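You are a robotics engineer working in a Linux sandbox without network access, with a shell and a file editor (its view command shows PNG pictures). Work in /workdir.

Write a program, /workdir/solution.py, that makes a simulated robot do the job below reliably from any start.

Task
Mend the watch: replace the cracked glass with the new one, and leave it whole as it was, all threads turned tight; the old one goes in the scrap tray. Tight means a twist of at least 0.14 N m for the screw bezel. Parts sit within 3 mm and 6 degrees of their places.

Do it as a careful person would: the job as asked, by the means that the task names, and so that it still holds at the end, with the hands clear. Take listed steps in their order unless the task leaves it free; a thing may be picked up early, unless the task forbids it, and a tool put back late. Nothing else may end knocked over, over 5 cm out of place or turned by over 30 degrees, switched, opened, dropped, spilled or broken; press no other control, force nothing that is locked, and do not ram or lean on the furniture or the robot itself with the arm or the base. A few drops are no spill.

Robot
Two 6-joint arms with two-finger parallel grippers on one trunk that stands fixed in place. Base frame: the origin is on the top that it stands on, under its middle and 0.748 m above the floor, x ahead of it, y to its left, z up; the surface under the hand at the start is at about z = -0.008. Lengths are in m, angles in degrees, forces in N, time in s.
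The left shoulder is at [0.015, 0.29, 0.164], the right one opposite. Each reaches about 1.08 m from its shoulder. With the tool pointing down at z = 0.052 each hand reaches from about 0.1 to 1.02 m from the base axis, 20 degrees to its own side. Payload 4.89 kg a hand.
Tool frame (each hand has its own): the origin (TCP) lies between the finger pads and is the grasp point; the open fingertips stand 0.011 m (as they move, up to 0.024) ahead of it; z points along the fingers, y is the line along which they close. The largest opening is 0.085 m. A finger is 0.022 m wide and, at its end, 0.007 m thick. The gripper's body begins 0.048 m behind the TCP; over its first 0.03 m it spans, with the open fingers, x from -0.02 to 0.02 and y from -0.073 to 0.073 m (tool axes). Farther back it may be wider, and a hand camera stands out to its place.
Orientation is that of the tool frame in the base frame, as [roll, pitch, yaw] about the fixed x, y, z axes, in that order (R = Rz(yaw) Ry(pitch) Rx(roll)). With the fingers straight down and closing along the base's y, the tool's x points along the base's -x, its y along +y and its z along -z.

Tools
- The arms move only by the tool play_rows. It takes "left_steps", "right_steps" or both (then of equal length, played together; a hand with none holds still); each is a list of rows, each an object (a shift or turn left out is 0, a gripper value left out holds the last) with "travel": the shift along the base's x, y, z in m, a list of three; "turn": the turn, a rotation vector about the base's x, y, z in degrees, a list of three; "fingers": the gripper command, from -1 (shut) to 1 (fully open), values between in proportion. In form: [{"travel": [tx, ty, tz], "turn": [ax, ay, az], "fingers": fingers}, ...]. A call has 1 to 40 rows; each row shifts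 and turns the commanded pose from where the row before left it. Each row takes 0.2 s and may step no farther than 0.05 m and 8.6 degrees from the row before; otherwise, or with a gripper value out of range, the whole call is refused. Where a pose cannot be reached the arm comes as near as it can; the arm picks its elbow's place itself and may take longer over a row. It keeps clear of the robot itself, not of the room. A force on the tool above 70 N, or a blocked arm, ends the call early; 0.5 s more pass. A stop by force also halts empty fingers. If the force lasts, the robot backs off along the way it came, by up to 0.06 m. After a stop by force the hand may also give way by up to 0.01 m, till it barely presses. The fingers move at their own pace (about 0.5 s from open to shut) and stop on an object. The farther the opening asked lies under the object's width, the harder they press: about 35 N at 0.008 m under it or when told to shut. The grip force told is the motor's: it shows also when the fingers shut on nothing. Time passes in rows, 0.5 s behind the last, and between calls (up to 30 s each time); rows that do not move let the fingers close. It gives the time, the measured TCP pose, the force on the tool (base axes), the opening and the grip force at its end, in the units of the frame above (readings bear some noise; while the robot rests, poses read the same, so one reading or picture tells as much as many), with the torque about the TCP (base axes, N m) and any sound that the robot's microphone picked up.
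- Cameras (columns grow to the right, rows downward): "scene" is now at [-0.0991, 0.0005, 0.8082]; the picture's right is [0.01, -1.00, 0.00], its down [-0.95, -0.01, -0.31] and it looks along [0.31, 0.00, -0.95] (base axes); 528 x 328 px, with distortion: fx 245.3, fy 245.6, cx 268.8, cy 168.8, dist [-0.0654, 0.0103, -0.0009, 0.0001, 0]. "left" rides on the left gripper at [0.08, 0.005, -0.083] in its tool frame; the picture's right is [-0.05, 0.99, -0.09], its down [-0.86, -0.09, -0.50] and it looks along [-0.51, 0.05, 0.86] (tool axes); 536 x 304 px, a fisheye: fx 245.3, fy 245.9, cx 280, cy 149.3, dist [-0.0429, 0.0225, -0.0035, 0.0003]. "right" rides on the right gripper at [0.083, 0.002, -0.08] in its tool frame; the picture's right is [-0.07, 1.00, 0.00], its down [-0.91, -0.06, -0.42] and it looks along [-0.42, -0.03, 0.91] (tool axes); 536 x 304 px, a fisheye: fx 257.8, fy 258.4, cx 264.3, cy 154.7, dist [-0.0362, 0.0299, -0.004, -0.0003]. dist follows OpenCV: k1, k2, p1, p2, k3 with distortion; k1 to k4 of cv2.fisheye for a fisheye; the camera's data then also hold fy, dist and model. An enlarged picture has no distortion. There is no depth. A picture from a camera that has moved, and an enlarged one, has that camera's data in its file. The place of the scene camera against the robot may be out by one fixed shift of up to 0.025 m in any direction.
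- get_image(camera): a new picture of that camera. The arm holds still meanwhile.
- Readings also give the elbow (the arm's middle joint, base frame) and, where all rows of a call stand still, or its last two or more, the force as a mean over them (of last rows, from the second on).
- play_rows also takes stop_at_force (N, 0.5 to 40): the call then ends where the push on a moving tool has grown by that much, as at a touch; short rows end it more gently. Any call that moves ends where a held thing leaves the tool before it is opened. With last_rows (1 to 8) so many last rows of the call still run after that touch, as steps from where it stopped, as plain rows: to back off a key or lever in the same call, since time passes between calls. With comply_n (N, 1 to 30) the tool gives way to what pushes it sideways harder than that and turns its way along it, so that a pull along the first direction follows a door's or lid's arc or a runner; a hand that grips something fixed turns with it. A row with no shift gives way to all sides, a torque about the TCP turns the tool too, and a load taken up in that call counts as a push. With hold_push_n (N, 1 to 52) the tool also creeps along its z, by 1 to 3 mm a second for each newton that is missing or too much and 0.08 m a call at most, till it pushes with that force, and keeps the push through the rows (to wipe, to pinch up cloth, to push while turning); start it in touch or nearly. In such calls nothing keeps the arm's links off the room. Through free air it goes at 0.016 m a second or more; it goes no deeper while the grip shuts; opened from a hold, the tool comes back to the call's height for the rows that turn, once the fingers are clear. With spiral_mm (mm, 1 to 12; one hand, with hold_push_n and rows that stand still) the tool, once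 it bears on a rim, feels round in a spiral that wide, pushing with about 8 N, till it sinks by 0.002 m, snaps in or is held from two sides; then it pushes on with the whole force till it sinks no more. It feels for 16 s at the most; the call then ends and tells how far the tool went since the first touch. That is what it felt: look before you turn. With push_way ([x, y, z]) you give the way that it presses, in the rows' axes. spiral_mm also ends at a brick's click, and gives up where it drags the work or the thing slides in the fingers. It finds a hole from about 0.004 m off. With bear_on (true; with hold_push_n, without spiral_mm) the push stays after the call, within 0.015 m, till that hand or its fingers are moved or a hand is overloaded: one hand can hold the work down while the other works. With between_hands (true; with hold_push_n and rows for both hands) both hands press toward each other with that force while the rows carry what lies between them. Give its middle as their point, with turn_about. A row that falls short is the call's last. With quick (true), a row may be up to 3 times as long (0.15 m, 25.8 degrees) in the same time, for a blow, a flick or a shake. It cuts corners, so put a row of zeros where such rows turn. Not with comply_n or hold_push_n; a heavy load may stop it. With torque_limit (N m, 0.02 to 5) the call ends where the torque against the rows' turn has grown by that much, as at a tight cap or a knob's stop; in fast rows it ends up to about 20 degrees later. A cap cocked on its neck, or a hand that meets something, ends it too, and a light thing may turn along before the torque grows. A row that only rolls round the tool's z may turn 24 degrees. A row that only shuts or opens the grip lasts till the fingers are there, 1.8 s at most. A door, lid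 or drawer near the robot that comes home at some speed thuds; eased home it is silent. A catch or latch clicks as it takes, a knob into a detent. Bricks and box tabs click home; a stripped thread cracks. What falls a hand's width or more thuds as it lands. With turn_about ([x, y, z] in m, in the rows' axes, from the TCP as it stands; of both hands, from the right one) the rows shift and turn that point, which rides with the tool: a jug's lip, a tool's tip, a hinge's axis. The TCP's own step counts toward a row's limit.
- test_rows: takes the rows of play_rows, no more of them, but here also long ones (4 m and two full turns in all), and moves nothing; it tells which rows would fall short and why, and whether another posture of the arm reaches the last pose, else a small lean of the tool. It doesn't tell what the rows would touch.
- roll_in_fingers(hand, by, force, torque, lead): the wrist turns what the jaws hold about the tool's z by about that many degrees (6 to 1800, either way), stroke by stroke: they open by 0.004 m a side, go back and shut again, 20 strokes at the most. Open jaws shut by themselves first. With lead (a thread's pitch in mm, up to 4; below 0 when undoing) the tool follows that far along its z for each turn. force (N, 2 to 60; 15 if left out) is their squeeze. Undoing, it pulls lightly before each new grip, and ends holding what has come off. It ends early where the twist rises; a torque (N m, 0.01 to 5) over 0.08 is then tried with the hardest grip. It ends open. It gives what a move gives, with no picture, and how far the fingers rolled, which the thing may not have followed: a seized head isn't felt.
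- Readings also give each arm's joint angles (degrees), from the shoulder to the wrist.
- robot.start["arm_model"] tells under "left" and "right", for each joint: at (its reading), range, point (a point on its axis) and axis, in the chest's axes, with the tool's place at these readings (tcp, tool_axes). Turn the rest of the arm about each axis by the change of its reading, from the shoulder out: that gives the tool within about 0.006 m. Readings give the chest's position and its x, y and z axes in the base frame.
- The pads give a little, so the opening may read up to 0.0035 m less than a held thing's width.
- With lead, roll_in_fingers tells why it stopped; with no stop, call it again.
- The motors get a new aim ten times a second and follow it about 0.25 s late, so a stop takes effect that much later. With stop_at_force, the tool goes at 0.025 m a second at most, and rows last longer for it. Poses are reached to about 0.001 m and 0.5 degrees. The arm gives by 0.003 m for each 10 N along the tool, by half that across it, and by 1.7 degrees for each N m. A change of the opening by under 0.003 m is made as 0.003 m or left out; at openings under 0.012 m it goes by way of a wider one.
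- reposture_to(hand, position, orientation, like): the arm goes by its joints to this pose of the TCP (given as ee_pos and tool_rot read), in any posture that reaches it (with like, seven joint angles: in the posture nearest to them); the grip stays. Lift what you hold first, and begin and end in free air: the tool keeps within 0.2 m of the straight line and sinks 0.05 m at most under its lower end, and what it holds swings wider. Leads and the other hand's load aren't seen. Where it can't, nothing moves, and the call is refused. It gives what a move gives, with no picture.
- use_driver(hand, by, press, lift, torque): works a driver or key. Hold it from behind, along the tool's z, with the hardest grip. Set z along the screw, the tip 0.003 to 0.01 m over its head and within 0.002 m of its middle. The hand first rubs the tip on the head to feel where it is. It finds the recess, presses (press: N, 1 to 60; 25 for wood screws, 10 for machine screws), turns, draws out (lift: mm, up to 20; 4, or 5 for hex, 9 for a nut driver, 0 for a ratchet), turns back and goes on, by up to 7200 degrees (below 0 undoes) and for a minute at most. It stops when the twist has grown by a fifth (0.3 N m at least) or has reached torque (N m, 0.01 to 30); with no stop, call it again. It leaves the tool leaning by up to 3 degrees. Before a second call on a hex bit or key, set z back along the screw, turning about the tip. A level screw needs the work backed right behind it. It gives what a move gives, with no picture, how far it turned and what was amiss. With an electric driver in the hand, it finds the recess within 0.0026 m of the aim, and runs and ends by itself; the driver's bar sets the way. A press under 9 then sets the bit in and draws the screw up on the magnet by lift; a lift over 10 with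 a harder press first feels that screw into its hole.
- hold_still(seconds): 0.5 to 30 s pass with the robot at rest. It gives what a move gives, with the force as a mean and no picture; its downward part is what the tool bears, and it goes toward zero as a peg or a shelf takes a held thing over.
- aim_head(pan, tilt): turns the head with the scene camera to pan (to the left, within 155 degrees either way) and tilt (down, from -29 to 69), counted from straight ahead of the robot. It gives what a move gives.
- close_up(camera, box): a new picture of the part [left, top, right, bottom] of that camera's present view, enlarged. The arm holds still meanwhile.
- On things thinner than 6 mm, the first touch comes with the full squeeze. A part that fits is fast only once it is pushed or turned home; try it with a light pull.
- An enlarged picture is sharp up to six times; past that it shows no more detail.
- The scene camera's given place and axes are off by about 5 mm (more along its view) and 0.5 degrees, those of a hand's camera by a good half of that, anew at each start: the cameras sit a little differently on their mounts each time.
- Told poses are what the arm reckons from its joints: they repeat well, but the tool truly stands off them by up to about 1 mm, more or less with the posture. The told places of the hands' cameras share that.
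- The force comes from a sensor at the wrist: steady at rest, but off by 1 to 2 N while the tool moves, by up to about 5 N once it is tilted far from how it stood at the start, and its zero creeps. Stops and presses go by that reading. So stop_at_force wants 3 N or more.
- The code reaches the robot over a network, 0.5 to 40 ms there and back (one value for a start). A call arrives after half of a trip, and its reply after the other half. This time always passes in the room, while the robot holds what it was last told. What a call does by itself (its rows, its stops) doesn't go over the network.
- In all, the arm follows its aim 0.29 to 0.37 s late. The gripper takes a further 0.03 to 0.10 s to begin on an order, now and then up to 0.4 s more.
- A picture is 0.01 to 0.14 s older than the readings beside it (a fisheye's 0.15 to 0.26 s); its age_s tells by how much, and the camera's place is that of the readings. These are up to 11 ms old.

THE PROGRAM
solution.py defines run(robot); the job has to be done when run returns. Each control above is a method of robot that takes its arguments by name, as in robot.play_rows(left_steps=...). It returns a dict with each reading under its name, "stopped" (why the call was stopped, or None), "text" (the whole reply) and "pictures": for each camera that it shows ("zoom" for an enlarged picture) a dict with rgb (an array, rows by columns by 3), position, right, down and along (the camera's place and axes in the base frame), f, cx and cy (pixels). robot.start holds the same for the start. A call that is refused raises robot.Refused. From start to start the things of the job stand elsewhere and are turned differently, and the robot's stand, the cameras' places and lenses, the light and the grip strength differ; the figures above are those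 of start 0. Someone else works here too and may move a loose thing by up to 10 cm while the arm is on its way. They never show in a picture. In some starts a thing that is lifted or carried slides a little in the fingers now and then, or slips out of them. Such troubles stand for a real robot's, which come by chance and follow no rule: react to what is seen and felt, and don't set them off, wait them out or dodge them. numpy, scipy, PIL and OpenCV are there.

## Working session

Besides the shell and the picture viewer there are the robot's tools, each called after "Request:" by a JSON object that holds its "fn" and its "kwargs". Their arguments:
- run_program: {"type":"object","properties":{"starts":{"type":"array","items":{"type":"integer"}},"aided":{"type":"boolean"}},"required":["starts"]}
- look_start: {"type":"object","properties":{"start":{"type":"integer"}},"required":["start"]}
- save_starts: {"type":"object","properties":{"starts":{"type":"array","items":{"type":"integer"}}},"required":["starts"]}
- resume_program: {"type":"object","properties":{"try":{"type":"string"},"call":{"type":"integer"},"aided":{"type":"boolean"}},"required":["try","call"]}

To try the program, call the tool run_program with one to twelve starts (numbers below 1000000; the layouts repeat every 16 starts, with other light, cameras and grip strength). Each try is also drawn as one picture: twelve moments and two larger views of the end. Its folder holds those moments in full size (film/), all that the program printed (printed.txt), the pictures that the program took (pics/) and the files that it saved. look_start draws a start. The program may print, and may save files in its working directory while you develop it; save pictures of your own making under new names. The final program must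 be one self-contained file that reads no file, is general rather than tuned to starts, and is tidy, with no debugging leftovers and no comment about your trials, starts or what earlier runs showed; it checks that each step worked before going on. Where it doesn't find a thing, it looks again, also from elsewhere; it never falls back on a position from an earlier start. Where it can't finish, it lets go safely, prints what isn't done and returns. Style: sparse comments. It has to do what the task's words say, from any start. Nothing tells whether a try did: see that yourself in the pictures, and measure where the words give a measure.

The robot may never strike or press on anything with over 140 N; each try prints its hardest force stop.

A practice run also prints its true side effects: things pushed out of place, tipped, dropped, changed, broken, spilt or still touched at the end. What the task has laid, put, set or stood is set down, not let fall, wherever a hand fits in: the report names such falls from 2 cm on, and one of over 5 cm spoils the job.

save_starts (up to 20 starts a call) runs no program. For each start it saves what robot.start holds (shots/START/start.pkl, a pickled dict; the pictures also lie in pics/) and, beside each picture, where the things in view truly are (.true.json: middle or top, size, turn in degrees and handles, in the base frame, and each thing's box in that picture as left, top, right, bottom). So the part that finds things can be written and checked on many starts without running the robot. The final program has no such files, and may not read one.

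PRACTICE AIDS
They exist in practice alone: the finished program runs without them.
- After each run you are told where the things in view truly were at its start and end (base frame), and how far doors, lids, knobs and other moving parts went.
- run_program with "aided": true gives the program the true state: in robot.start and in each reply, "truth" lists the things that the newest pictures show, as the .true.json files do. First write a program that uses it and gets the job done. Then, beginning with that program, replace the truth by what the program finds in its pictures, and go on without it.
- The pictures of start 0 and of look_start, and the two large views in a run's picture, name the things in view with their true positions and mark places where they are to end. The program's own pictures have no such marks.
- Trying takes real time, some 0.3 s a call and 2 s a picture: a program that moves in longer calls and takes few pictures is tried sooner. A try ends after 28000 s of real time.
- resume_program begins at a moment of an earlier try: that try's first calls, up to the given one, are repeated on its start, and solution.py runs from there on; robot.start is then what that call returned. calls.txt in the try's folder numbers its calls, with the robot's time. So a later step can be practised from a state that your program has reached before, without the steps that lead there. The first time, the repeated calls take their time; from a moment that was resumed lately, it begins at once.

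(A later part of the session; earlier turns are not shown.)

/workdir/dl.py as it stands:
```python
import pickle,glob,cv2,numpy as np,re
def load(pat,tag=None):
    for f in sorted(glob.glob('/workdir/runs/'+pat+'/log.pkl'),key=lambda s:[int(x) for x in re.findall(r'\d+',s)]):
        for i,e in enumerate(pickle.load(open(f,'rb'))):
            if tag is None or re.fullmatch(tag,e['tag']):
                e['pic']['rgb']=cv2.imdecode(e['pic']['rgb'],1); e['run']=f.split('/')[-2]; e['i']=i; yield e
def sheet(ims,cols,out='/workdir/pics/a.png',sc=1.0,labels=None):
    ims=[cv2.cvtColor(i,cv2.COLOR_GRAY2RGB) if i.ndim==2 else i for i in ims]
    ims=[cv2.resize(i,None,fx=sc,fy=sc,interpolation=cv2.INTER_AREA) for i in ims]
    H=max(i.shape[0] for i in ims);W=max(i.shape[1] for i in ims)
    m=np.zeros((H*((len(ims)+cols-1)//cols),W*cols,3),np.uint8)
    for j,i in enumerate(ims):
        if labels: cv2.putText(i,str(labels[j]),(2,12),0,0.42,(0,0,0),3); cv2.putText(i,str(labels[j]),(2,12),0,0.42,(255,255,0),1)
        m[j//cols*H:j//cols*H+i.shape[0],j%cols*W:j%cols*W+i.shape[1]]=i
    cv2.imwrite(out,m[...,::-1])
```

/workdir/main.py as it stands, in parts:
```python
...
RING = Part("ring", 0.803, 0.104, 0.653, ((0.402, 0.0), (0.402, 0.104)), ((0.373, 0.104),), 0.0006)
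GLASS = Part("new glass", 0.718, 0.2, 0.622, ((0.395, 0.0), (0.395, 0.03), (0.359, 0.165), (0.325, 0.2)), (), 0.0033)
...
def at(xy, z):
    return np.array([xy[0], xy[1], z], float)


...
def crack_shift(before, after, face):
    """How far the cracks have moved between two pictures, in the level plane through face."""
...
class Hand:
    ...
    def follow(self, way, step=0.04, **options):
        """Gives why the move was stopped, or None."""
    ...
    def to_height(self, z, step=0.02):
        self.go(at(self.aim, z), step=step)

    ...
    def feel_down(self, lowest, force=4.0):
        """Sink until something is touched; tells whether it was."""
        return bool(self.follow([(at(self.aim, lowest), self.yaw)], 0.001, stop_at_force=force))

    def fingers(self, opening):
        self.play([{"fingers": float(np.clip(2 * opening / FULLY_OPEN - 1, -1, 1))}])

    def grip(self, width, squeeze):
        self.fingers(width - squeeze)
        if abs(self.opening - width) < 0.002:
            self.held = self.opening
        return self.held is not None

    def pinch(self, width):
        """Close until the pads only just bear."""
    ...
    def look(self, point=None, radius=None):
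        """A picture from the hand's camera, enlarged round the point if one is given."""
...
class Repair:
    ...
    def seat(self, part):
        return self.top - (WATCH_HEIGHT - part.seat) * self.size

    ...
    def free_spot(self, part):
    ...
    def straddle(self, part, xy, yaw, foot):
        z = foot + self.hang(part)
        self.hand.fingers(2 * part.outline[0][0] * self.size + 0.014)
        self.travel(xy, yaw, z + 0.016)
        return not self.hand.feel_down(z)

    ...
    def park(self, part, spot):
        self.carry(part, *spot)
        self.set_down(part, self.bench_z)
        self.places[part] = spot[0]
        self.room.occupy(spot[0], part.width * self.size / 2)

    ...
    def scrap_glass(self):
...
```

Request:
{"fn": "resume_program", "kwargs": {"try": "025_start4", "call": 103, "aided": true}}

```text
start 4: the program ran to its end; ended at 331 s after 104 calls; force stops 0; side effects: none; picture: runs/030_start4/film.png
truly, at the start (base frame, m): new glass middle [0.21, 0.168, -0.001], turned -158.0 degrees; sealing ring middle [0.191, 0.055, 0.035], turned -95.0 degrees; watch lid middle [0.191, 0.055, 0.038], turned -95.0 degrees; cracked glass middle [0.191, 0.055, 0.037], turned -95.0 degrees; scrap tray top [0.167, -0.139, -0.003], turned 146.0 degrees; leaflet middle [0.452, -0.083, 0.136], turned -81.0 degrees
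truly, at the end (base frame, m): new glass middle [0.21, 0.168, -0.001], turned -158.0 degrees; sealing ring middle [0.19, 0.055, 0.035], turned -71.0 degrees; screw bezel middle [0.095, 0.119, -0.002], turned 82.0 degrees; watch lid middle [0.262, -0.063, 0.0], turned -96.0 degrees; cracked glass middle [0.191, 0.055, 0.037], turned -70.0 degrees; scrap tray top [0.167, -0.139, -0.003], turned 146.0 degrees; scrap tray middle [0.167, -0.139, 0.002], turned 146.0 degrees; leaflet middle [0.452, -0.083, 0.136], turned -81.0 degrees; lens rest middle [0.297, -1.005, 0.002], turned -95.0 degrees; white frame middle [0.19, -0.995, 0.013], turned -95.0 degrees
press hand [-7.7  5.1  0.5] ring [-1.7 -1.5] glass [-0.2  1. ] [-0.6 -3.9  0.7] [0.191, 0.056, 0.036] [0.191, 0.056, 0.036] -96.0 -95.0
rolled hand [7.2 5.1 0. ] ring [-1.7 -0.7] glass [0.4 0.5] [-2.  -3.3  0.5] [0.192, 0.056, 0.036] [0.191, 0.055, 0.036] -90.0 -92.0
TWO  -89.0 -90.0
free -88.0 -89.0
TWO  -88.0 -88.0
one  -88.0 -88.0
free -88.0 -88.0
one  -88.0 -87.0
free -88.0 -87.0
TWO  -88.0 -88.0
press hand [-8.   5.1  0.3] ring [-1.9 -1.2] glass [-0.3  0.5] [-1.  -3.1 -0.3] [0.191, 0.056, 0.035] [0.191, 0.055, 0.037] -90.0 -89.0
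rolled hand [6.9 5.4 0.1] ring [-2.2 -0.5] glass [ 6.3 -8. ] [-2.2 -3.3  0.1] [0.191, 0.056, 0.036] [0.191, 0.056, 0.037] -72.0 -71.0
one  -71.0 -70.0
one  -71.0 -70.0
one  -71.0 -70.0
free -71.0 -70.0
one  -71.0 -70.0
one  -71.0 -70.0
one  -71.0 -70.0
free -71.0 -70.0
```

```bash
cd /workdir && ls && wc -l main.py devtail.py exp.py dl.py && cat main.py
```

```text
devtail.py
dl.py
exp.py
lib0.py
main.py
mont.py
pics
reachplot.py
room.py
runs
shots
solution.py
start0
t1.py
t2.py
t3.py
t4.py
v0.py
  645 main.py
   57 devtail.py
   42 exp.py
   15 dl.py
  759 total
"""Replace the cracked glass of a pocket watch that is held in a vice."""
from collections import namedtuple

import cv2
import numpy as np
from scipy import ndimage
from scipy.optimize import least_squares
from scipy.spatial.transform import Rotation

# Sizes are in lid diameters. seat: height of the part's foot on the watch, over the bench;
# outline, marks: circles (radius, height); bite: fingertips over the foot, in m.
Part = namedtuple("Part", "name width height seat outline marks bite")
LID = Part("lid", 1.0, 0.248, 0.625, ((0.5, 0.0), (0.5, 0.245)), ((0.292, 0.248), (0.335, 0.248)), 0.003)
BEZEL = Part("bezel", 0.903, 0.17, 0.625, ((0.452, 0.0), (0.452, 0.165)), ((0.37, 0.17),), 0.0025)
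RING = Part("ring", 0.803, 0.104, 0.653, ((0.402, 0.0), (0.402, 0.104)), ((0.373, 0.104),), 0.0006)
GLASS = Part("new glass", 0.718, 0.2, 0.622, ((0.395, 0.0), (0.395, 0.03), (0.359, 0.165), (0.325, 0.2)), (), 0.0033)
OLD_GLASS = GLASS._replace(name="cracked glass")
WATCH_HEIGHT = LID.seat + LID.height
ENAMEL_RADIUS = 0.313

UP = np.array([0.0, 0.0, 1.0])
ANGLES = np.linspace(0, 2 * np.pi, 72, endpoint=False)
RAYS = np.stack([np.cos(ANGLES), np.sin(ANGLES), 0 * ANGLES], -1)
FULLY_OPEN = 0.085
TIGHT = 0.2


class Stuck(Exception):
    """The job cannot go on."""


class Slipped(Exception):
    """The part is no longer in the fingers."""


def at(xy, z):
    return np.array([xy[0], xy[1], z], float)


def pointing_down(yaw):
    return Rotation.from_euler("xyz", [180, 0, yaw], degrees=True)


def tip_length(opening):
    """How far the fingertips stand ahead of the TCP; they swing on an arc."""
    return np.sqrt(0.0567 ** 2 - (opening / 2 - 0.0055) ** 2) - 0.032


# ---------------------------------------------------------------- seeing

def project(pic, points):
    rel = np.asarray(points, float) - pic["position"]
    x, y, z = rel @ pic["right"], rel @ pic["down"], rel @ pic["along"]
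    if pic.get("model") == "fisheye":
        r = np.hypot(x, y) + 1e-12
        angle = np.arctan2(r, z)
        scale = angle * np.polyval([*pic["dist"][::-1], 1], angle ** 2) / r
    else:
        scale = 1 / np.maximum(z, 1e-6)
    return np.stack([pic["f"] * x * scale + pic["cx"], pic.get("fy", pic["f"]) * y * scale + pic["cy"]], -1)


def sample(pic, points, blur=0.6):
    """Colours at a two-dimensional array of points; black outside the picture."""
    uv = project(pic, points).astype(np.float32)
    rgb = cv2.GaussianBlur(np.asarray(pic["rgb"], np.float32), (0, 0), blur)
    return cv2.remap(rgb, uv[..., 0], uv[..., 1], cv2.INTER_LINEAR)


def level_grid(centre, half_x, half_y, cell):
    nx, ny = round(half_x / cell), round(half_y / cell)
    x, y = np.mgrid[-nx:nx + 1, -ny:ny + 1] * cell
    return np.stack([x, y, 0 * x], -1) + centre


def tones(rgb):
    """Redness, blueness and brightness, on a log scale."""
    log = np.log(rgb + 8)
    return np.stack([log[..., 0] - log[..., 1], log[..., 2] - log[..., 1], log.mean(-1)], -1)


def ring_mean(image, radius):
    n = int(radius + 3)
    kernel = np.exp(-(np.hypot(*np.mgrid[-n:n + 1, -n:n + 1]) - radius) ** 2)
    return cv2.filter2D(image.astype(np.float32), -1, kernel / kernel.sum(), borderType=cv2.BORDER_CONSTANT)


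class Bench:
    """Plan view of the mat and what lies on it, from one picture."""
    CELL = 0.002

    def __init__(self, pic, z):
        self.eye = np.asarray(pic["position"], float)
        self.points = level_grid([0.18, 0, z], 0.27, 0.4, self.CELL)
        rgb = sample(pic, self.points)
        self.seen = ndimage.binary_erosion(rgb.max(-1) > 0, iterations=2)
        tone = cv2.GaussianBlur(tones(rgb), (0, 0), 0.7)
        middle = self.seen & (np.abs(self.points[..., 0] - 0.2) < 0.13) & (np.abs(self.points[..., 1]) < 0.3)
        middle &= tone[..., 2] > np.percentile(tone[middle, 2], 80) - 0.7
        self.tone = tone - np.median(tone[middle], 0)
        for limit in (0.08, 0.06):
            plain = self.plain(limit).astype(np.float32)[..., None]
            drift = cv2.GaussianBlur(self.tone * plain, (0, 0), 12)
            self.tone -= drift / (cv2.GaussianBlur(plain, (0, 0), 12)[..., None] + 0.02)
        self.mat = ~ndimage.binary_opening(~self.plain(0.075), np.ones((2, 2)))

    def plain(self, limit):
        return self.seen & (np.hypot(self.tone[..., 0], self.tone[..., 1]) < limit) & (self.tone[..., 2] > -0.6)

    def around(self, image, radius):
        return ring_mean(image, radius / self.CELL)

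    def peak(self, score, height):
        """The best place, for a thing that shows at this height over the bench."""
        cell = np.unravel_index(score.argmax(), score.shape)
        point = self.points[cell]
        return (point + (self.eye - point) * height / (self.eye[2] - point[2]))[:2], score[cell]

    def watch(self):
        warmth = self.tone[..., 0] - self.tone[..., 1]
        gold = (warmth > 0.2) | ((self.tone[..., 2] > 0.3) & (warmth > -0.1))
        steel = (self.tone[..., 1] > 0.15) & (self.tone[..., 2] < 0)
        score = (self.around(gold, 0.026) * self.around(~gold & ~self.mat, 0.008)
                 * np.minimum(self.around(steel, 0.05), 0.3) / 0.3 * self.around(self.mat, 0.095) ** 2)
        place, score = self.peak(score, 0.05)
        return place if score > 0.15 else None

    def tray(self):
        red = ndimage.binary_opening(self.seen & (self.tone[..., 0] > 0.45), np.ones((11, 11)))
        labels, count = ndimage.label(red)
        if not count:
            return None
        blob = labels == 1 + np.bincount(labels.ravel())[1:].argmax()
        if blob.sum() * self.CELL ** 2 < 0.002:
            return None
        return np.array(cv2.minAreaRect(self.points[blob][:, :2].astype(np.float32))[0])

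    def part(self, part, size):
        radius = part.outline[0][0] * size
        blue = (self.tone[..., 1] > 0.06) & (self.tone[..., 2] > -0.4) & self.seen
        score = self.around(blue, 0.4 * radius) * self.around(blue, 0.8 * radius) * self.around(self.mat, radius + 0.007)
        place, score = self.peak(score, part.height * size / 2)
        return place if score > 0.5 else None


class Room:
    """Clearance on the bench, for choosing where and how to bring the fingers down."""

    def __init__(self, views):
        self.points = views[0].points[..., :2]
        mat = np.any([view.mat for view in views], 0)
        labels, _ = ndimage.label(~mat)
        self.low = self.distance(~mat)
        self.tall = self.distance(labels == labels[0, 0])

    @staticmethod
    def distance(taken):
        return (ndimage.distance_transform_edt(~taken) - ndimage.distance_transform_edt(taken)) * Bench.CELL

    def lookup(self, field, points):
        cells = np.moveaxis((points - self.points[0, 0]) / Bench.CELL, -1, 0)
        return ndimage.map_coordinates(field, cells, order=1, mode="nearest").min(-1)

    def occupy(self, xy, radius):
        self.low = np.minimum(self.low, np.linalg.norm(self.points - xy, axis=-1) - radius)

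    def for_hand(self, xy, yaw, opening, watch):
        axes = pointing_down(yaw).as_matrix()[:2, :2].T
        xy = np.asarray(xy)[..., None, :]
        pads = np.array([(x, side * (opening / 2 + y)) for x in (-0.011, 0, 0.011) for y in (0.004, 0.013) for side in (-1, 1)])
        knuckles = xy + np.array([(0, 0.06), (0, -0.06)]) @ axes
        camera = xy + np.array([(0.055, 0)]) @ axes
        return np.minimum.reduce([self.lookup(self.low, xy + pads @ axes), self.lookup(self.tall, camera),
                                  self.lookup(self.tall, knuckles), np.linalg.norm(knuckles - watch, axis=-1).min(-1) - 0.03])


def fit_enamel(pic, guess, reach):
    """Centre and radius of the lid's blue ring, as it shows in the level plane through guess."""
    cell = 0.0004
    points = level_grid(guess, reach + 0.026, reach + 0.026, cell)
    tone = tones(sample(pic, points, 1.2))
    blue = np.clip(tone[..., 1] - tone[..., 0], -0.4, 0.5)
    near = np.linalg.norm(points - guess, axis=-1) < reach
    radii = np.arange(0.014, 0.022, cell)
    scores = []
    for radius in radii:
        inside, band, outside = (ring_mean(blue, k * radius / cell) for k in (0.89, 1, 1.14))
        scores.append(near * (band - np.maximum(inside, outside)))
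    best = np.unravel_index(np.argmax(scores), np.shape(scores))
    if np.max(scores) < 0.1:
        return None
    centre, radius = points[best[1:]], radii[best[0]]
    across = np.linspace(0.89, 1.11, 49)
    for _ in range(2):
        slope = np.gradient(sample(pic, centre + RAYS[:, None] * radius * across[:, None], 1.2)[..., 0], axis=1)
        edges = [np.maximum(sign * slope, 0) ** 3 * (sign * (across - 1) > 0) + 1e-9 for sign in (-1, 1)]
        found = radius * np.mean([edge @ across / edge.sum(1) for edge in edges], 0)
        fit = least_squares(lambda v: RAYS[:, :2] @ v[:2] + v[2] - 1e3 * found, [0, 0, 1e3 * radius], loss="cauchy", f_scale=0.1)
        centre, radius = centre + at(fit.x / 1e3, 0), fit.x[2] / 1e3
    return (centre, radius) if np.median(np.abs(fit.fun)) < 0.12 else None


def fit_part(pic, part, size, guess, reach):
    """Match the part's edges, its foot at the height of guess. Gives the foot's middle and a score up to 1."""
    cell = 0.00025
    eye = pic["position"] - guess

    def circle(radius, height):
        scale = eye[2] / (eye[2] - height * size)
        return (1 - scale) * eye[:2] + scale * radius * size * RAYS[:, :2]

    circles = np.array([circle(*c) for c in part.outline])
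    outline = circles[(circles * RAYS[:, :2]).sum(-1).argmax(0), np.arange(len(RAYS))]
    curves = [outline] + [circle(*c) for c in part.marks]
    half = np.abs(outline).max() + reach + 0.002
    tone = tones(sample(pic, level_grid(guess, half, half, cell))) * np.float32([1, 1, 0.5])
    gx, gy = np.gradient(cv2.GaussianBlur(tone, (0, 0), 2.0), axis=(0, 1))
    n, middle = round(reach / cell), len(tone) // 2
    score = np.zeros((2 * n + 1, 2 * n + 1), np.float32)
    for curve in curves:
        for (i, j), (c, s, _) in zip(np.rint(curve / cell).astype(int) + middle, RAYS.astype(np.float32)):
            window = np.s_[i - n:i + n + 1, j - n:j + n + 1]
            across = np.linalg.norm(gx[window] * c + gy[window] * s, axis=-1)
            along = np.linalg.norm(gx[window] * s - gy[window] * c, axis=-1)
            score += (across - along) / (across + along + 0.01)
    score = cv2.GaussianBlur(score, (0, 0), 1.0) / (len(curves) * len(RAYS))
    best = np.unravel_index(score.argmax(), score.shape)
    return guess + at((np.array(best) - n) * cell * (1 - part.height * size / 2 / eye[2]), 0), score[best]


def crack_shift(before, after, face):
    """How far the cracks have moved between two pictures, in the level plane through face."""
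    cell, reach = 0.00025, 0.012
    dark = [cv2.morphologyEx(tones(sample(pic, level_grid(face, half, half, cell), 1.5))[..., 2], cv2.MORPH_BLACKHAT, np.ones((11, 11)))
            for pic, half in ((after, 0.008 + reach), (before, 0.008))]
    match = cv2.matchTemplate(*(cv2.GaussianBlur(image, (0, 0), 2) for image in dark), cv2.TM_CCOEFF_NORMED)
    _, best, _, where = cv2.minMaxLoc(match)
    return np.linalg.norm(np.array(where) * cell - reach) if best > 0.4 else np.inf


# ---------------------------------------------------------------- moving

class Hand:
    def __init__(self, robot, name, readings):
        self.robot, self.name, self.readings = robot, name, readings
        self.side = 1 if name == "left" else -1
        self.held = None
        self.camera_shift, self.camera_turn = np.zeros(3), np.zeros(3)
        self.lens = None
        self.sync()

    def call(self, control, **arguments):
        reply = getattr(self.robot, control)(**arguments)
        self.readings.update(reply)
        return reply

    def reading(self, key):
        return np.array(self.readings[f"{self.name}_{key}"], float)

    @property
    def pos(self):
        return self.reading("ee_pos")

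    @property
    def rot(self):
        return Rotation.from_euler("xyz", self.reading("tool_rot"), degrees=True)

    @property
    def opening(self):
        return float(self.reading("opening"))

    def sync(self):
        """Take the measured pose for the commanded one; the yaw is counted through, as the wrist turns."""
        joints, yaw = self.reading("joint angles"), self.reading("tool_rot")[2]
        rough = self.side * (180 + joints[-1] - joints[0])
        self.aim, self.yaw = self.pos, yaw + 360 * round((rough - yaw) / 360)
        self.lean = (self.rot * pointing_down(self.yaw).inv()).as_rotvec()

    def rows(self, way, step):
        """Rows through a list of (position, yaw)."""
        rows, here, yaw, lean = [], self.aim, self.yaw, self.lean
        for there, to_yaw in way:
            n = int(max(np.linalg.norm(there - here) / step, (abs(to_yaw - yaw) + np.degrees(np.linalg.norm(lean))) / 8)) + 1
            poses = [Rotation.from_rotvec(lean * (1 - k)) * pointing_down(yaw + (to_yaw - yaw) * k) for k in np.linspace(0, 1, n + 1)]
            shifts = np.diff(np.linspace(here, there, n + 1).round(4), axis=0)
            rows += [{"travel": shift.tolist(), "turn": (b * a.inv()).as_rotvec(degrees=True).tolist()}
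                     for shift, a, b in zip(shifts, poses, poses[1:])]
            here, yaw, lean = there, to_yaw, np.zeros(3)
        return rows

    def play(self, rows, **options):
        return self.call("play_rows", **{f"{self.name}_steps": rows}, **options)

    def follow(self, way, step=0.04, **options):
        """Gives why the move was stopped, or None."""
        rows = self.rows(way, step)
        for first in range(0, len(rows), 40):
            stopped = self.play(rows[first:first + 40], **options)["stopped"]
            if stopped:
                break
        (self.aim, self.yaw), self.lean = way[-1], np.zeros(3)
        if stopped or np.linalg.norm(self.pos - self.aim) > 0.003:
            self.sync()
        self.check_hold()
        return stopped

    def go(self, position, yaw=None, step=0.04):
        position = np.array(position, float)
        stopped = self.follow([(position, self.yaw if yaw is None else yaw)], step)
        self.aim = self.pos + np.clip(self.aim - self.pos, -0.0007, 0.0007)
        if np.linalg.norm(self.pos - position) > 0.004:
            raise Stuck(f"the {self.name} hand did not get to {position.round(3)} ({stopped or 'out of reach'})")

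    def to_height(self, z, step=0.02):
        self.go(at(self.aim, z), step=step)

    def reaches(self, way):
        rows, here, yaw = [], self.aim, self.yaw
        for there, to_yaw in way:
            n = int(abs(to_yaw - yaw) / 90) + 1
            rows += [{"travel": ((there - here) / n).tolist(), "turn": [0.0, 0.0, float(to_yaw - yaw) / n]}] * n
            here, yaw = there, to_yaw
        return "every row is in reach" in self.robot.test_rows(**{f"{self.name}_steps": rows})["text"]

    def feel_down(self, lowest, force=4.0):
        """Sink until something is touched; tells whether it was."""
        return bool(self.follow([(at(self.aim, lowest), self.yaw)], 0.001, stop_at_force=force))

    def fingers(self, opening):
        self.play([{"fingers": float(np.clip(2 * opening / FULLY_OPEN - 1, -1, 1))}])

    def grip(self, width, squeeze):
        self.fingers(width - squeeze)
        if abs(self.opening - width) < 0.002:
            self.held = self.opening
        return self.held is not None

    def pinch(self, width):
        """Close until the pads only just bear."""
        asked = width
        for _ in range(10):
            self.fingers(asked)
            force = self.reading("finger_force")
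            if 1.0 <= force <= 8:
                return True
            asked += 0.0003 if force > 8 else -0.0004
            self.fingers(width + 0.006)
        return False

    def release(self, gap=0.012):
        width, self.held = self.held or self.opening, None
        self.fingers(width + gap)

    def check_hold(self):
        if self.held and self.opening < self.held - 0.0025:
            self.held = None
            raise Slipped

    def look(self, point=None, radius=None):
        """A picture from the hand's camera, enlarged round the point if one is given."""
        self.call("hold_still", seconds=0.5)
        rot, axes = self.rot, ("right", "down", "along")
        if point is None or self.lens is None:
            pic = self.robot.get_image(camera=self.name)["pictures"][self.name]
            self.lens = dict(pic, position=rot.inv().apply(pic["position"] - self.pos), **{a: rot.inv().apply(pic[a]) for a in axes})
        if point is not None:
            local = rot.inv().apply(point - self.pos) - self.camera_shift
            limits = np.array(self.lens["rgb"].shape[1::-1])
            half = min(self.lens["f"] * radius / np.linalg.norm(local - self.lens["position"]), limits.min() / 2)
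            middle = np.clip(project(self.lens, local), half, limits - half)
            box = [int(v) for v in (*(middle - half), *(middle + half))]
            pic = self.robot.close_up(camera=self.name, box=box)["pictures"]["zoom"]
        turn = Rotation.from_rotvec(rot.apply(self.camera_turn))
        return dict(pic, position=pic["position"] + rot.apply(self.camera_shift), **{a: turn.apply(pic[a]) for a in axes})

    def withdraw(self):
        self.to_height(max(self.aim[2], 0.38), 0.045)
        if abs(self.yaw) < 100:
            self.go([0.45, self.side * 0.35, 0.38], self.side * 100, 0.048)
        self.go([0.35, self.side * 0.82, 0.38], self.side * 170, 0.048)

    def enter(self):
        self.go([0.45, self.side * 0.35, 0.38], self.side * 100, 0.048)
        self.go([0.22, 0, 0.38], 0, 0.048)


# ---------------------------------------------------------------- the job

class Repair:
    def __init__(self, robot):
        self.robot = robot
        readings = dict(robot.start)
        self.hand, self.spare = Hand(robot, "left", readings), Hand(robot, "right", readings)
        self.bench_z = -0.005
        self.watch = self.top = self.size = self.room = self.tray = None
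        self.places = {}

    def seat(self, part):
        return self.top - (WATCH_HEIGHT - part.seat) * self.size

    def hang(self, part):
        """How far the foot of the held part lies under the TCP."""
        return tip_length(part.width * self.size) + part.bite

    def travel(self, xy, yaw, z, step=0.04):
        hand = self.hand
        level = max(z, hand.aim[2])
        if hand.aim[2] < level - 0.001:
            hand.to_height(level, min(step, 0.03))
        if not hand.reaches([(at(xy, level), yaw)]):
            hand.go([0.2, (hand.aim[1] + xy[1]) / 4, level], yaw, step)
        hand.go(at(xy, level), yaw, step)
        if z < level - 0.001:
            hand.to_height(z, step)

    def survey(self):
        self.travel((0.22, 0), 0, 0.28)
        self.hand.fingers(0.02)
        view = Bench(self.hand.look(), self.bench_z)
        self.room = Room([view])
        return view

    def find_work(self):
        for hand in (self.hand, self.spare):
            hand.to_height(0.38, 0.045)
        for hand in sorted((self.hand, self.spare), key=lambda h: -h.side * h.aim[1]):
            hand.withdraw()
        self.hand.enter()
        view = self.survey()
        self.watch, self.tray = view.watch(), view.tray()
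        if self.watch[1] < 0:
            self.hand.withdraw()
            self.hand, self.spare = self.spare, self.hand
            self.hand.enter()

    def touch(self, xy, yaw, expected, margin, opening=0.04):
        hand = self.hand
        hand.fingers(opening)
        self.travel(xy, yaw, expected + margin + tip_length(opening))
        if not hand.feel_down(expected - margin + tip_length(opening)):
            return None
        z = hand.pos[2] - tip_length(opening)
        hand.to_height(self.top + 0.04)
        return z

    def measure_watch(self):
        hand = self.hand
        guess, views = at(self.watch, self.bench_z + 0.05), []
        for ahead, height, yaw in ((0.02, 0.11, 0), (0, 0.05, 0), (0, 0.05, 85), (0.03, 0.07, 170), (0.03, 0.12, 120)):
            self.travel(guess[:2] + [ahead, 0], hand.side * yaw, guess[2] + height)
            pic = hand.look(guess, 0.04 if views else 0.06)
            ring = fit_enamel(pic, guess, 0.025)
            if ring:
                views.append((pic["position"], hand.rot, *ring))
                guess = np.mean([view[2] for view in views], 0)

        def misfit(v, top):
            errors = [v[4:7] / 0.004, v[7:] / 0.004, [0 if top is None else (v[2] - top) / 0.0002]]
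            for eye, rot, centre, radius in views:
                ray = Rotation.from_rotvec(rot.apply(v[7:])).apply(centre - eye)
                eye = eye + rot.apply(v[4:7])
                scale = (v[2] - eye[2]) / ray[2]
                errors += [(eye + scale * ray - v[:3])[:2] / 0.00015, [(scale * radius - v[3]) / 0.0001]]
            return np.concatenate(errors)

        v = least_squares(misfit, np.r_[guess, 0.018, np.zeros(6)], x_scale=1e-3, args=(None,)).x
        self.top = v[2]
        self.top = self.touch(v[:2], 0, v[2], 0.016)
        v = least_squares(misfit, v, x_scale=1e-3, args=(self.top,)).x
        self.watch, self.size = v[:2], v[3] / ENAMEL_RADIUS
        hand.camera_shift, hand.camera_turn = v[4:7], v[7:]
        self.bench_z = self.top - WATCH_HEIGHT * self.size
        self.survey()
        self.bench_z = self.touch(*self.free_spot(LID), self.bench_z, 0.008)

    def free_spot(self, part):
        hand, room = self.hand, self.room
        spots = room.points[::4, ::4].reshape(-1, 2)
        width = part.width * self.size
        clear = np.minimum(room.for_hand(spots, 0, width + 0.018, self.watch), room.lookup(room.low, spots[:, None]) - width / 2 - 0.008)
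        merit = np.minimum(clear, 0.022) - 0.06 * np.linalg.norm(spots - self.watch, axis=1) - 0.04 * np.linalg.norm(spots - [0.22, 0], axis=1)
        merit[clear < 0.004] = -np.inf
        for _ in range(25):
            if not np.isfinite(merit.max()):
                break
            spot = spots[merit.argmax()]
            if self.can_work(hand, spot, 0):
                return spot, 0
            merit[np.linalg.norm(spots - spot, axis=1) < 0.03] = -np.inf
        raise Stuck(f"no free place for the {part.name}")

    def can_work(self, hand, xy, yaw):
        level = self.top + 0.04
        return hand.reaches([(at(hand.aim, max(level, hand.aim[2])), hand.yaw), (at((0.2, xy[1] / 2), level), yaw),
                             (at(xy, level), yaw), (at(xy, self.bench_z + 0.018), yaw)])

    def best_yaw(self, hand, xy, opening):
        yaws = [hand.side * yaw for yaw in range(-30, 271, 15)]
        yaws.sort(key=lambda yaw: 2e-5 * abs(yaw) - min(self.room.for_hand(xy, yaw, opening, self.watch), 0.008))
        for yaw in yaws:
            if self.can_work(hand, xy, yaw):
                return yaw
        return None

    def straddle(self, part, xy, yaw, foot):
        z = foot + self.hang(part)
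        self.hand.fingers(2 * part.outline[0][0] * self.size + 0.014)
        self.travel(xy, yaw, z + 0.016)
        return not self.hand.feel_down(z)

    def grasp(self, part, xy, yaw, foot):
        return self.straddle(part, xy, yaw, foot) and self.hand.grip(part.width * self.size, 0.01 if part in (LID, BEZEL) else 0.006)

    def carry(self, part, xy, yaw):
        z = self.top + 0.003 + self.hang(part)
        self.hand.to_height(z, 0.008)
        self.hand.look(self.hand.pos - 0.018 * UP, 0.04)
        self.travel(xy, yaw, z, 0.02)
        self.hand.look(self.hand.pos - 0.018 * UP, 0.04)

    def set_down(self, part, floor):
        hand, z = self.hand, floor + self.hang(part)
        hand.to_height(z + 0.008, 0.01)
        hand.feel_down(z - 0.005, 3.5)
        hand.release()
        hand.to_height(self.top + 0.04)

    def park(self, part, spot):
        self.carry(part, *spot)
        self.set_down(part, self.bench_z)
        self.places[part] = spot[0]
        self.room.occupy(spot[0], part.width * self.size / 2)

    def remove_lid(self):
        spot = self.free_spot(LID)
        if not self.grasp(LID, self.watch, 0, self.seat(LID)):
            raise Stuck("no grip")
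        self.hand.follow([(self.hand.aim + 0.016 * UP, 0)], 0.001)
        self.park(LID, spot)

    def remove_bezel(self):
        hand, spot = self.hand, self.free_spot(BEZEL)
        if not self.grasp(BEZEL, self.watch, 0, self.seat(BEZEL)):
            raise Stuck("no grip")
        for _ in range(4):
            reply = hand.call("roll_in_fingers", hand=hand.name, by=-1080, force=30, lead=-1.0)
            if "come off" in str(reply["stopped"]):
                break
        hand.sync()
        hand.to_height(hand.aim[2] + 0.01, 0.002)
        self.park(BEZEL, spot)

    def remove_ring(self):
        hand, spot = self.hand, self.free_spot(RING)
        face = at(self.watch, self.seat(GLASS) + GLASS.height * self.size)
        width = RING.width * self.size
        for yaw in (0, 40, 80, 20):
            self.straddle(RING, self.watch, hand.side * yaw, self.seat(RING))
            low, before = hand.aim[2], hand.look(face, 0.035)
            if hand.pinch(width):
                for lift in (0.007, 0.014):
                    hand.to_height(low + lift, 0.001)
                    shift = crack_shift(before, hand.look(face, 0.035), face)
                    print("shift", shift)
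                    if shift > 0.002:
                        break
                else:
                    if hand.grip(width, 0.006):
                        break
                hand.feel_down(low)
            hand.fingers(width + 0.012)
        self.park(RING, spot)

    def scrap_glass(self):
        hand = self.hand
        self.travel(self.watch, 0, self.top + 0.05)
        hand.look(at(self.watch, self.seat(GLASS)), 0.045)
        yaw = self.best_yaw(hand, self.tray, 0.2)
        if not self.grasp(OLD_GLASS, self.watch, 0, self.seat(GLASS)):
            raise Stuck("no grip")
        hand.to_height(hand.aim[2] + 0.006, 0.001)
        self.carry(OLD_GLASS, self.tray, 0 if self.can_work(hand, self.tray, 0) else yaw)
        hand.look()
        self.set_down(OLD_GLASS, self.bench_z + 0.004)
        hand.look()
        self.places[GLASS] = self.survey().part(GLASS, self.size)

    def pick(self, part):
        hand, xy = self.hand, self.places[part]
        yaw = self.best_yaw(hand, xy, 2 * part.outline[0][0] * self.size + 0.014)
        if yaw is None:
            raise Stuck("out of reach")
        hand.fingers(FULLY_OPEN)
        self.travel(xy, yaw, self.top + 0.035)
        hand.look()
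        foot, score = fit_part(hand.look(at(xy, self.bench_z), 0.05), part, self.size, at(xy, self.bench_z), 0.012)
        if not self.grasp(part, foot, yaw, self.bench_z):
            raise Stuck("no grip")
        hand.look(hand.pos - 0.018 * UP, 0.04)

    def insert(self, part):
        hand = self.hand
        self.pick(part)
        self.carry(part, self.watch, 0)
        z = self.seat(part) + self.hang(part)
        hand.feel_down(z - 0.004)
        print(part.name, "rests", round(1e3 * (hand.pos[2] - z), 1))

    def let_go(self):
        self.hand.release()
        self.hand.to_height(self.top + 0.05)
        self.hand.look(at(self.watch, self.seat(GLASS)), 0.045)

    def fit_glass(self):
        self.insert(GLASS)
        self.let_go()

    def fit_ring(self):
        self.insert(RING)
        self.let_go()

    def fit_bezel(self):
        hand = self.hand
        self.insert(BEZEL)
        for _ in range(4):
            reply = hand.call("roll_in_fingers", hand=hand.name, by=1400, force=20, lead=1.0, torque=TIGHT)
            if "rose to the torque" in str(reply["stopped"]):
                break
        hand.held = None
        hand.sync()
        self.let_go()

    def fit_lid(self):
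        self.insert(LID)
        self.hand.feel_down(self.hand.aim[2] - 0.018, 38)
        self.let_go()
        print("lid top", self.touch(self.watch, 0, self.top, 0.008) - self.top)


def run(robot):
    job = Repair(robot)
    for step in (job.find_work, job.measure_watch, job.remove_lid, job.remove_bezel, job.remove_ring, job.scrap_glass,
                 job.fit_glass, job.fit_ring, job.fit_bezel, job.fit_lid):
        step()
    job.survey()
```

```bash
cd /workdir && cat devtail.py && echo ------------- && cat exp.py && echo ------------- && cat dl.py && ls runs | tail -50
```

```text
# ======== development wrapper
import pickle, sys, traceback
class _Proxy:
    def __init__(s, r):
        s._r = r; s.start = r.start; s.Refused = r.Refused; s.log = []; s.truth = {}; s.st = dict(r.start); s.n = 0; s.f = open('trace.txt', 'w'); s.job = None; s.last = {}
    def __getattr__(s, name):
        fn = getattr(s._r, name)
        def call(**k):
            fr = sys._getframe(1); stack = []; part = None
            while fr:
                if isinstance(fr.f_locals.get('self'), Repair):
                    stack.append(fr.f_code.co_name); s.job = fr.f_locals['self']
                    if part is None and isinstance(fr.f_locals.get('part'), Part): part = fr.f_locals['part'].name
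                fr = fr.f_back
            tag = '/'.join(stack[::-1])
            r = fn(**k); s.n += 1
            s.st.update({a: b for a, b in r.items() if a != 'pictures'})
            for t in r.get('truth') or []: s.truth[t['name']] = t
            h = k.get('hand') or ('left' if 'left_steps' in k else 'right' if 'right_steps' in k else s.job.hand.name)
            j = s.job
            for c, p in (r.get('pictures') or {}).items():
                q = dict(p); q['rgb'] = cv2.imencode('.png', p['rgb'])[1]
                H = j.hand
                s.log.append(dict(tag=tag + ':' + c, part=part, n=s.n, pic=q, truth=dict(s.truth), hand=h, pos=np.array(s.st[h + '_ee_pos']), rot=s.st[h + '_tool_rot'], op=s.st[h + '_opening'],
                                  cal=(H.camera_shift, H.camera_turn), size=j.size, top=j.top, bench=j.bench_z, watch=j.watch))
            if name == 'test_rows':
                if 'every row is in reach' not in r['text']: print(s.n, tag, 'TEST', r['text'][:160].replace('\n', ' '), file=s.f)
                return r
            known = ('clock', 'left_', 'right_', 'chest', 'head', 'truth')
            extra = [l[:220] for l in r['text'].split('\n') if l and not l.startswith(known) and 'joints allow' not in l and 'as much as was asked' not in l]
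            if name in ('get_image', 'close_up'):
                print(s.n, tag, name, file=s.f)
            elif name != 'hold_still' or extra:
                print(s.n, tag, name[:4], {a: b for a, b in k.items() if 'steps' not in a and a != 'hand'} or '', 't%.0f' % s.st['clock'], h[0], (np.array(s.st[h + '_ee_pos']) * 1e3).round(1).tolist(), s.st[h + '_tool_rot'], 'F', s.st[h + '_force'], 'Tz', s.st[h + '_ft_torque'][2],
                      'op', round(s.st[h + '_opening'] * 1e3, 1), s.st[h + '_finger_force'], 'STOP' if r['stopped'] else '', extra or '', file=s.f)
            for nm in ('watch lid', 'screw bezel', 'sealing ring', 'cracked glass', 'new glass', 'scrap tray', 'leaflet'):
                t = s.truth.get(nm)
                if t:
                    v = ([round(x * 1e3) for x in t.get('centre', t.get('top'))], t.get('tilt'))
                    if v != s.last.get(nm): print('        >', nm, *v, t['yaw'], file=s.f)
                    s.last[nm] = v
            s.f.flush()
            return r
        return call
_run = run
def run(robot):
    p = _Proxy(robot)
    try:
        (globals().get('_experiment') or _run)(p)
    except Exception:
        print(traceback.format_exc()[-500:])
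    finally:
        pickle.dump(p.log, open('log.pkl', 'wb'))
        j = p.job
        print('watch', j.watch, 'top', j.top, 'bench', j.bench_z, 'size', j.size, file=p.f); p.f.close()
-------------

def _job(p):
    j = Repair(p); p.job = j
    j.watch = np.array([0.1910, 0.0549]); j.top = 0.045585; j.bench_z = -0.0072146; j.size = 0.060678
    return j
def shift2(before, after, face):
    cell, reach = 0.0001, 0.008
    dark = [cv2.morphologyEx(tones(sample(pic, level_grid(face, half, half, cell), 1.5))[..., 2], cv2.MORPH_BLACKHAT, np.ones((27, 27)))
            for pic, half in ((after, 0.008 + reach), (before, 0.008))]
    match = cv2.matchTemplate(*(cv2.GaussianBlur(image, (0, 0), 2) for image in dark), cv2.TM_CCOEFF_NORMED)
    _, best, _, where = cv2.minMaxLoc(match)
    return ((np.array(where[::-1]) * cell - reach)*1e3).round(1)
def _experiment(p):
    j = _job(p); h = j.hand; w = RING.width * j.size; j.watch=np.array([0.1906,0.0547])
    z = h.aim[2]+0.001
    face = at(j.watch, j.seat(GLASS) + GLASS.height * j.size)
    def T(n):
        t = p.truth[n]; return [round(1e3*x) for x in t['foot_top_z']]
    def state():
        h.go(at(h.aim, z + 0.0045), step=0.002)
        G, R = T('cracked glass'), T('sealing ring')
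        return 'none' if R[0] < 34 else 'TWO ' if G[0] > 31 else 'one ' if G[1] > 44 else 'free'
    c = at(j.watch, z); h.go(c); h.fingers(0.056)
    ref = h.look(face, 0.033)
    def show(tag):
        pic = h.look(face, 0.033); g = at(j.watch, j.seat(RING))
        print(tag, 'hand', ((h.pos-c)*1e3).round(1), 'ring', ((fit_part(pic, RING, j.size, g, 0.008)[0]-g)*1e3).round(1)[:2], 'glass', shift2(ref, pic, face), h.reading('force'), p.truth['sealing ring']['centre'], p.truth['cracked glass']['centre'], p.truth['sealing ring']['yaw'], p.truth['cracked glass']['yaw'])
    def nudges():
        for s in (1, -1):
            h.go(c + [0, s*0.0056, 0], step=0.002); show('nudge')
        h.go(c); show('mid')
    def roll(push):
        h.go(c + [-0.008, 0, 0], step=0.004)
        h.follow([(c + [-0.008, push, 0], 0)], 0.002); show('press')
        h.follow([(c + [0.008, push, 0], 0)], 0.002); show('rolled')
        h.go(c + [0.008, 0, 0], step=0.004); h.go(c, step=0.004)
    roll(0.0065)
    for k in range(8):
        h.go(c, 13*k); h.fingers(0.042); print(state(), p.truth['sealing ring']['yaw'], p.truth['cracked glass']['yaw']); h.go(c, step=0.002); h.fingers(0.056)
    h.go(c, 0); roll(0.0065)
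    for k in range(8):
        h.go(c, 13*k); h.fingers(0.042); print(state(), p.truth['sealing ring']['yaw'], p.truth['cracked glass']['yaw']); h.go(c, step=0.002); h.fingers(0.056)
-------------
import pickle,glob,cv2,numpy as np,re
def load(pat,tag=None):
    for f in sorted(glob.glob('/workdir/runs/'+pat+'/log.pkl'),key=lambda s:[int(x) for x in re.findall(r'\d+',s)]):
        for i,e in enumerate(pickle.load(open(f,'rb'))):
            if tag is None or re.fullmatch(tag,e['tag']):
                e['pic']['rgb']=cv2.imdecode(e['pic']['rgb'],1); e['run']=f.split('/')[-2]; e['i']=i; yield e
def sheet(ims,cols,out='/workdir/pics/a.png',sc=1.0,labels=None):
    ims=[cv2.cvtColor(i,cv2.COLOR_GRAY2RGB) if i.ndim==2 else i for i in ims]
    ims=[cv2.resize(i,None,fx=sc,fy=sc,interpolation=cv2.INTER_AREA) for i in ims]
    H=max(i.shape[0] for i in ims);W=max(i.shape[1] for i in ims)
    m=np.zeros((H*((len(ims)+cols-1)//cols),W*cols,3),np.uint8)
    for j,i in enumerate(ims):
        if labels: cv2.putText(i,str(labels[j]),(2,12),0,0.42,(0,0,0),3); cv2.putText(i,str(labels[j]),(2,12),0,0.42,(255,255,0),1)
        m[j//cols*H:j//cols*H+i.shape[0],j%cols*W:j%cols*W+i.shape[1]]=i
    cv2.imwrite(out,m[...,::-1])
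002_start1
003_start4
005_start4
006_start4
007_start4
008_start4
009_start4
010_start4
011_start4
012_start4
013_start4
014_start4
015_start4
016_start4
017_start4
018_start2
019_start4
020_start0
020_start11
020_start13
021_start100
021_start101
021_start102
021_start103
021_start104
021_start105
021_start106
021_start107
021_start96
021_start97
021_start98
021_start99
022_start4
023_start4
024_start4
025_start0
025_start4
026_start4
027_start4
028_start4
029_start4
030_start4
```

```bash
cd /workdir && nproc && cp main.py main_v1.py && python - <<'EOF'
s=open('main.py').read()
a=s.index("    def remove_ring(self):"); b=s.index("    def scrap_glass(self):")
new='''    def sway(self, way):
        hand = self.hand
        axes = Rotation.from_euler("z", hand.yaw, degrees=True)
        hand.follow([(hand.aim + axes.apply(offset) / 1000, hand.yaw) for offset in way], 0.002)

    def lift_ring(self):
        hand, width = self.hand, RING.width * self.size
        face = at(self.watch, self.seat(GLASS) + GLASS.height * self.size)
        low, before = hand.aim[2], hand.look(face, 0.035)
        if not hand.pinch(width):
            return False
        self.sway([(0, 0, 1), (2.5, 0, 1), (0, 2.5, 1), (-2.5, 0, 1), (0, -2.5, 1), (2.5, 0, 1), (0, 0, 1)])
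        for lift in (0.005, 0.014):
            hand.to_height(low + lift, 0.001)
            shift = crack_shift(before, hand.look(face, 0.035), face)
            print("shift", round(1e3 * shift, 1))
            if shift > 0.002:
                hand.feel_down(low + 0.001)
                return False
        return hand.grip(width, 0.006)

    def remove_ring(self):
        hand, spot = self.hand, self.free_spot(RING)
        for attempt in range(12):
            self.straddle(RING, self.watch, hand.side * (attempt * 26 % 90), self.seat(RING))
            hand.fingers(RING.width * self.size + 0.0073)
            self.sway([(-8, 0, 0), (-8, 6.5, 0), (8, 6.5, 0), (8, 0, 0), (0, 0, 0)])
            if self.lift_ring():
                break
        self.park(RING, spot)

'''
open('main.py','w').write(s[:a]+new+s[b:])
EOF
cat main.py devtail.py > solution.py
```

```text
2
```

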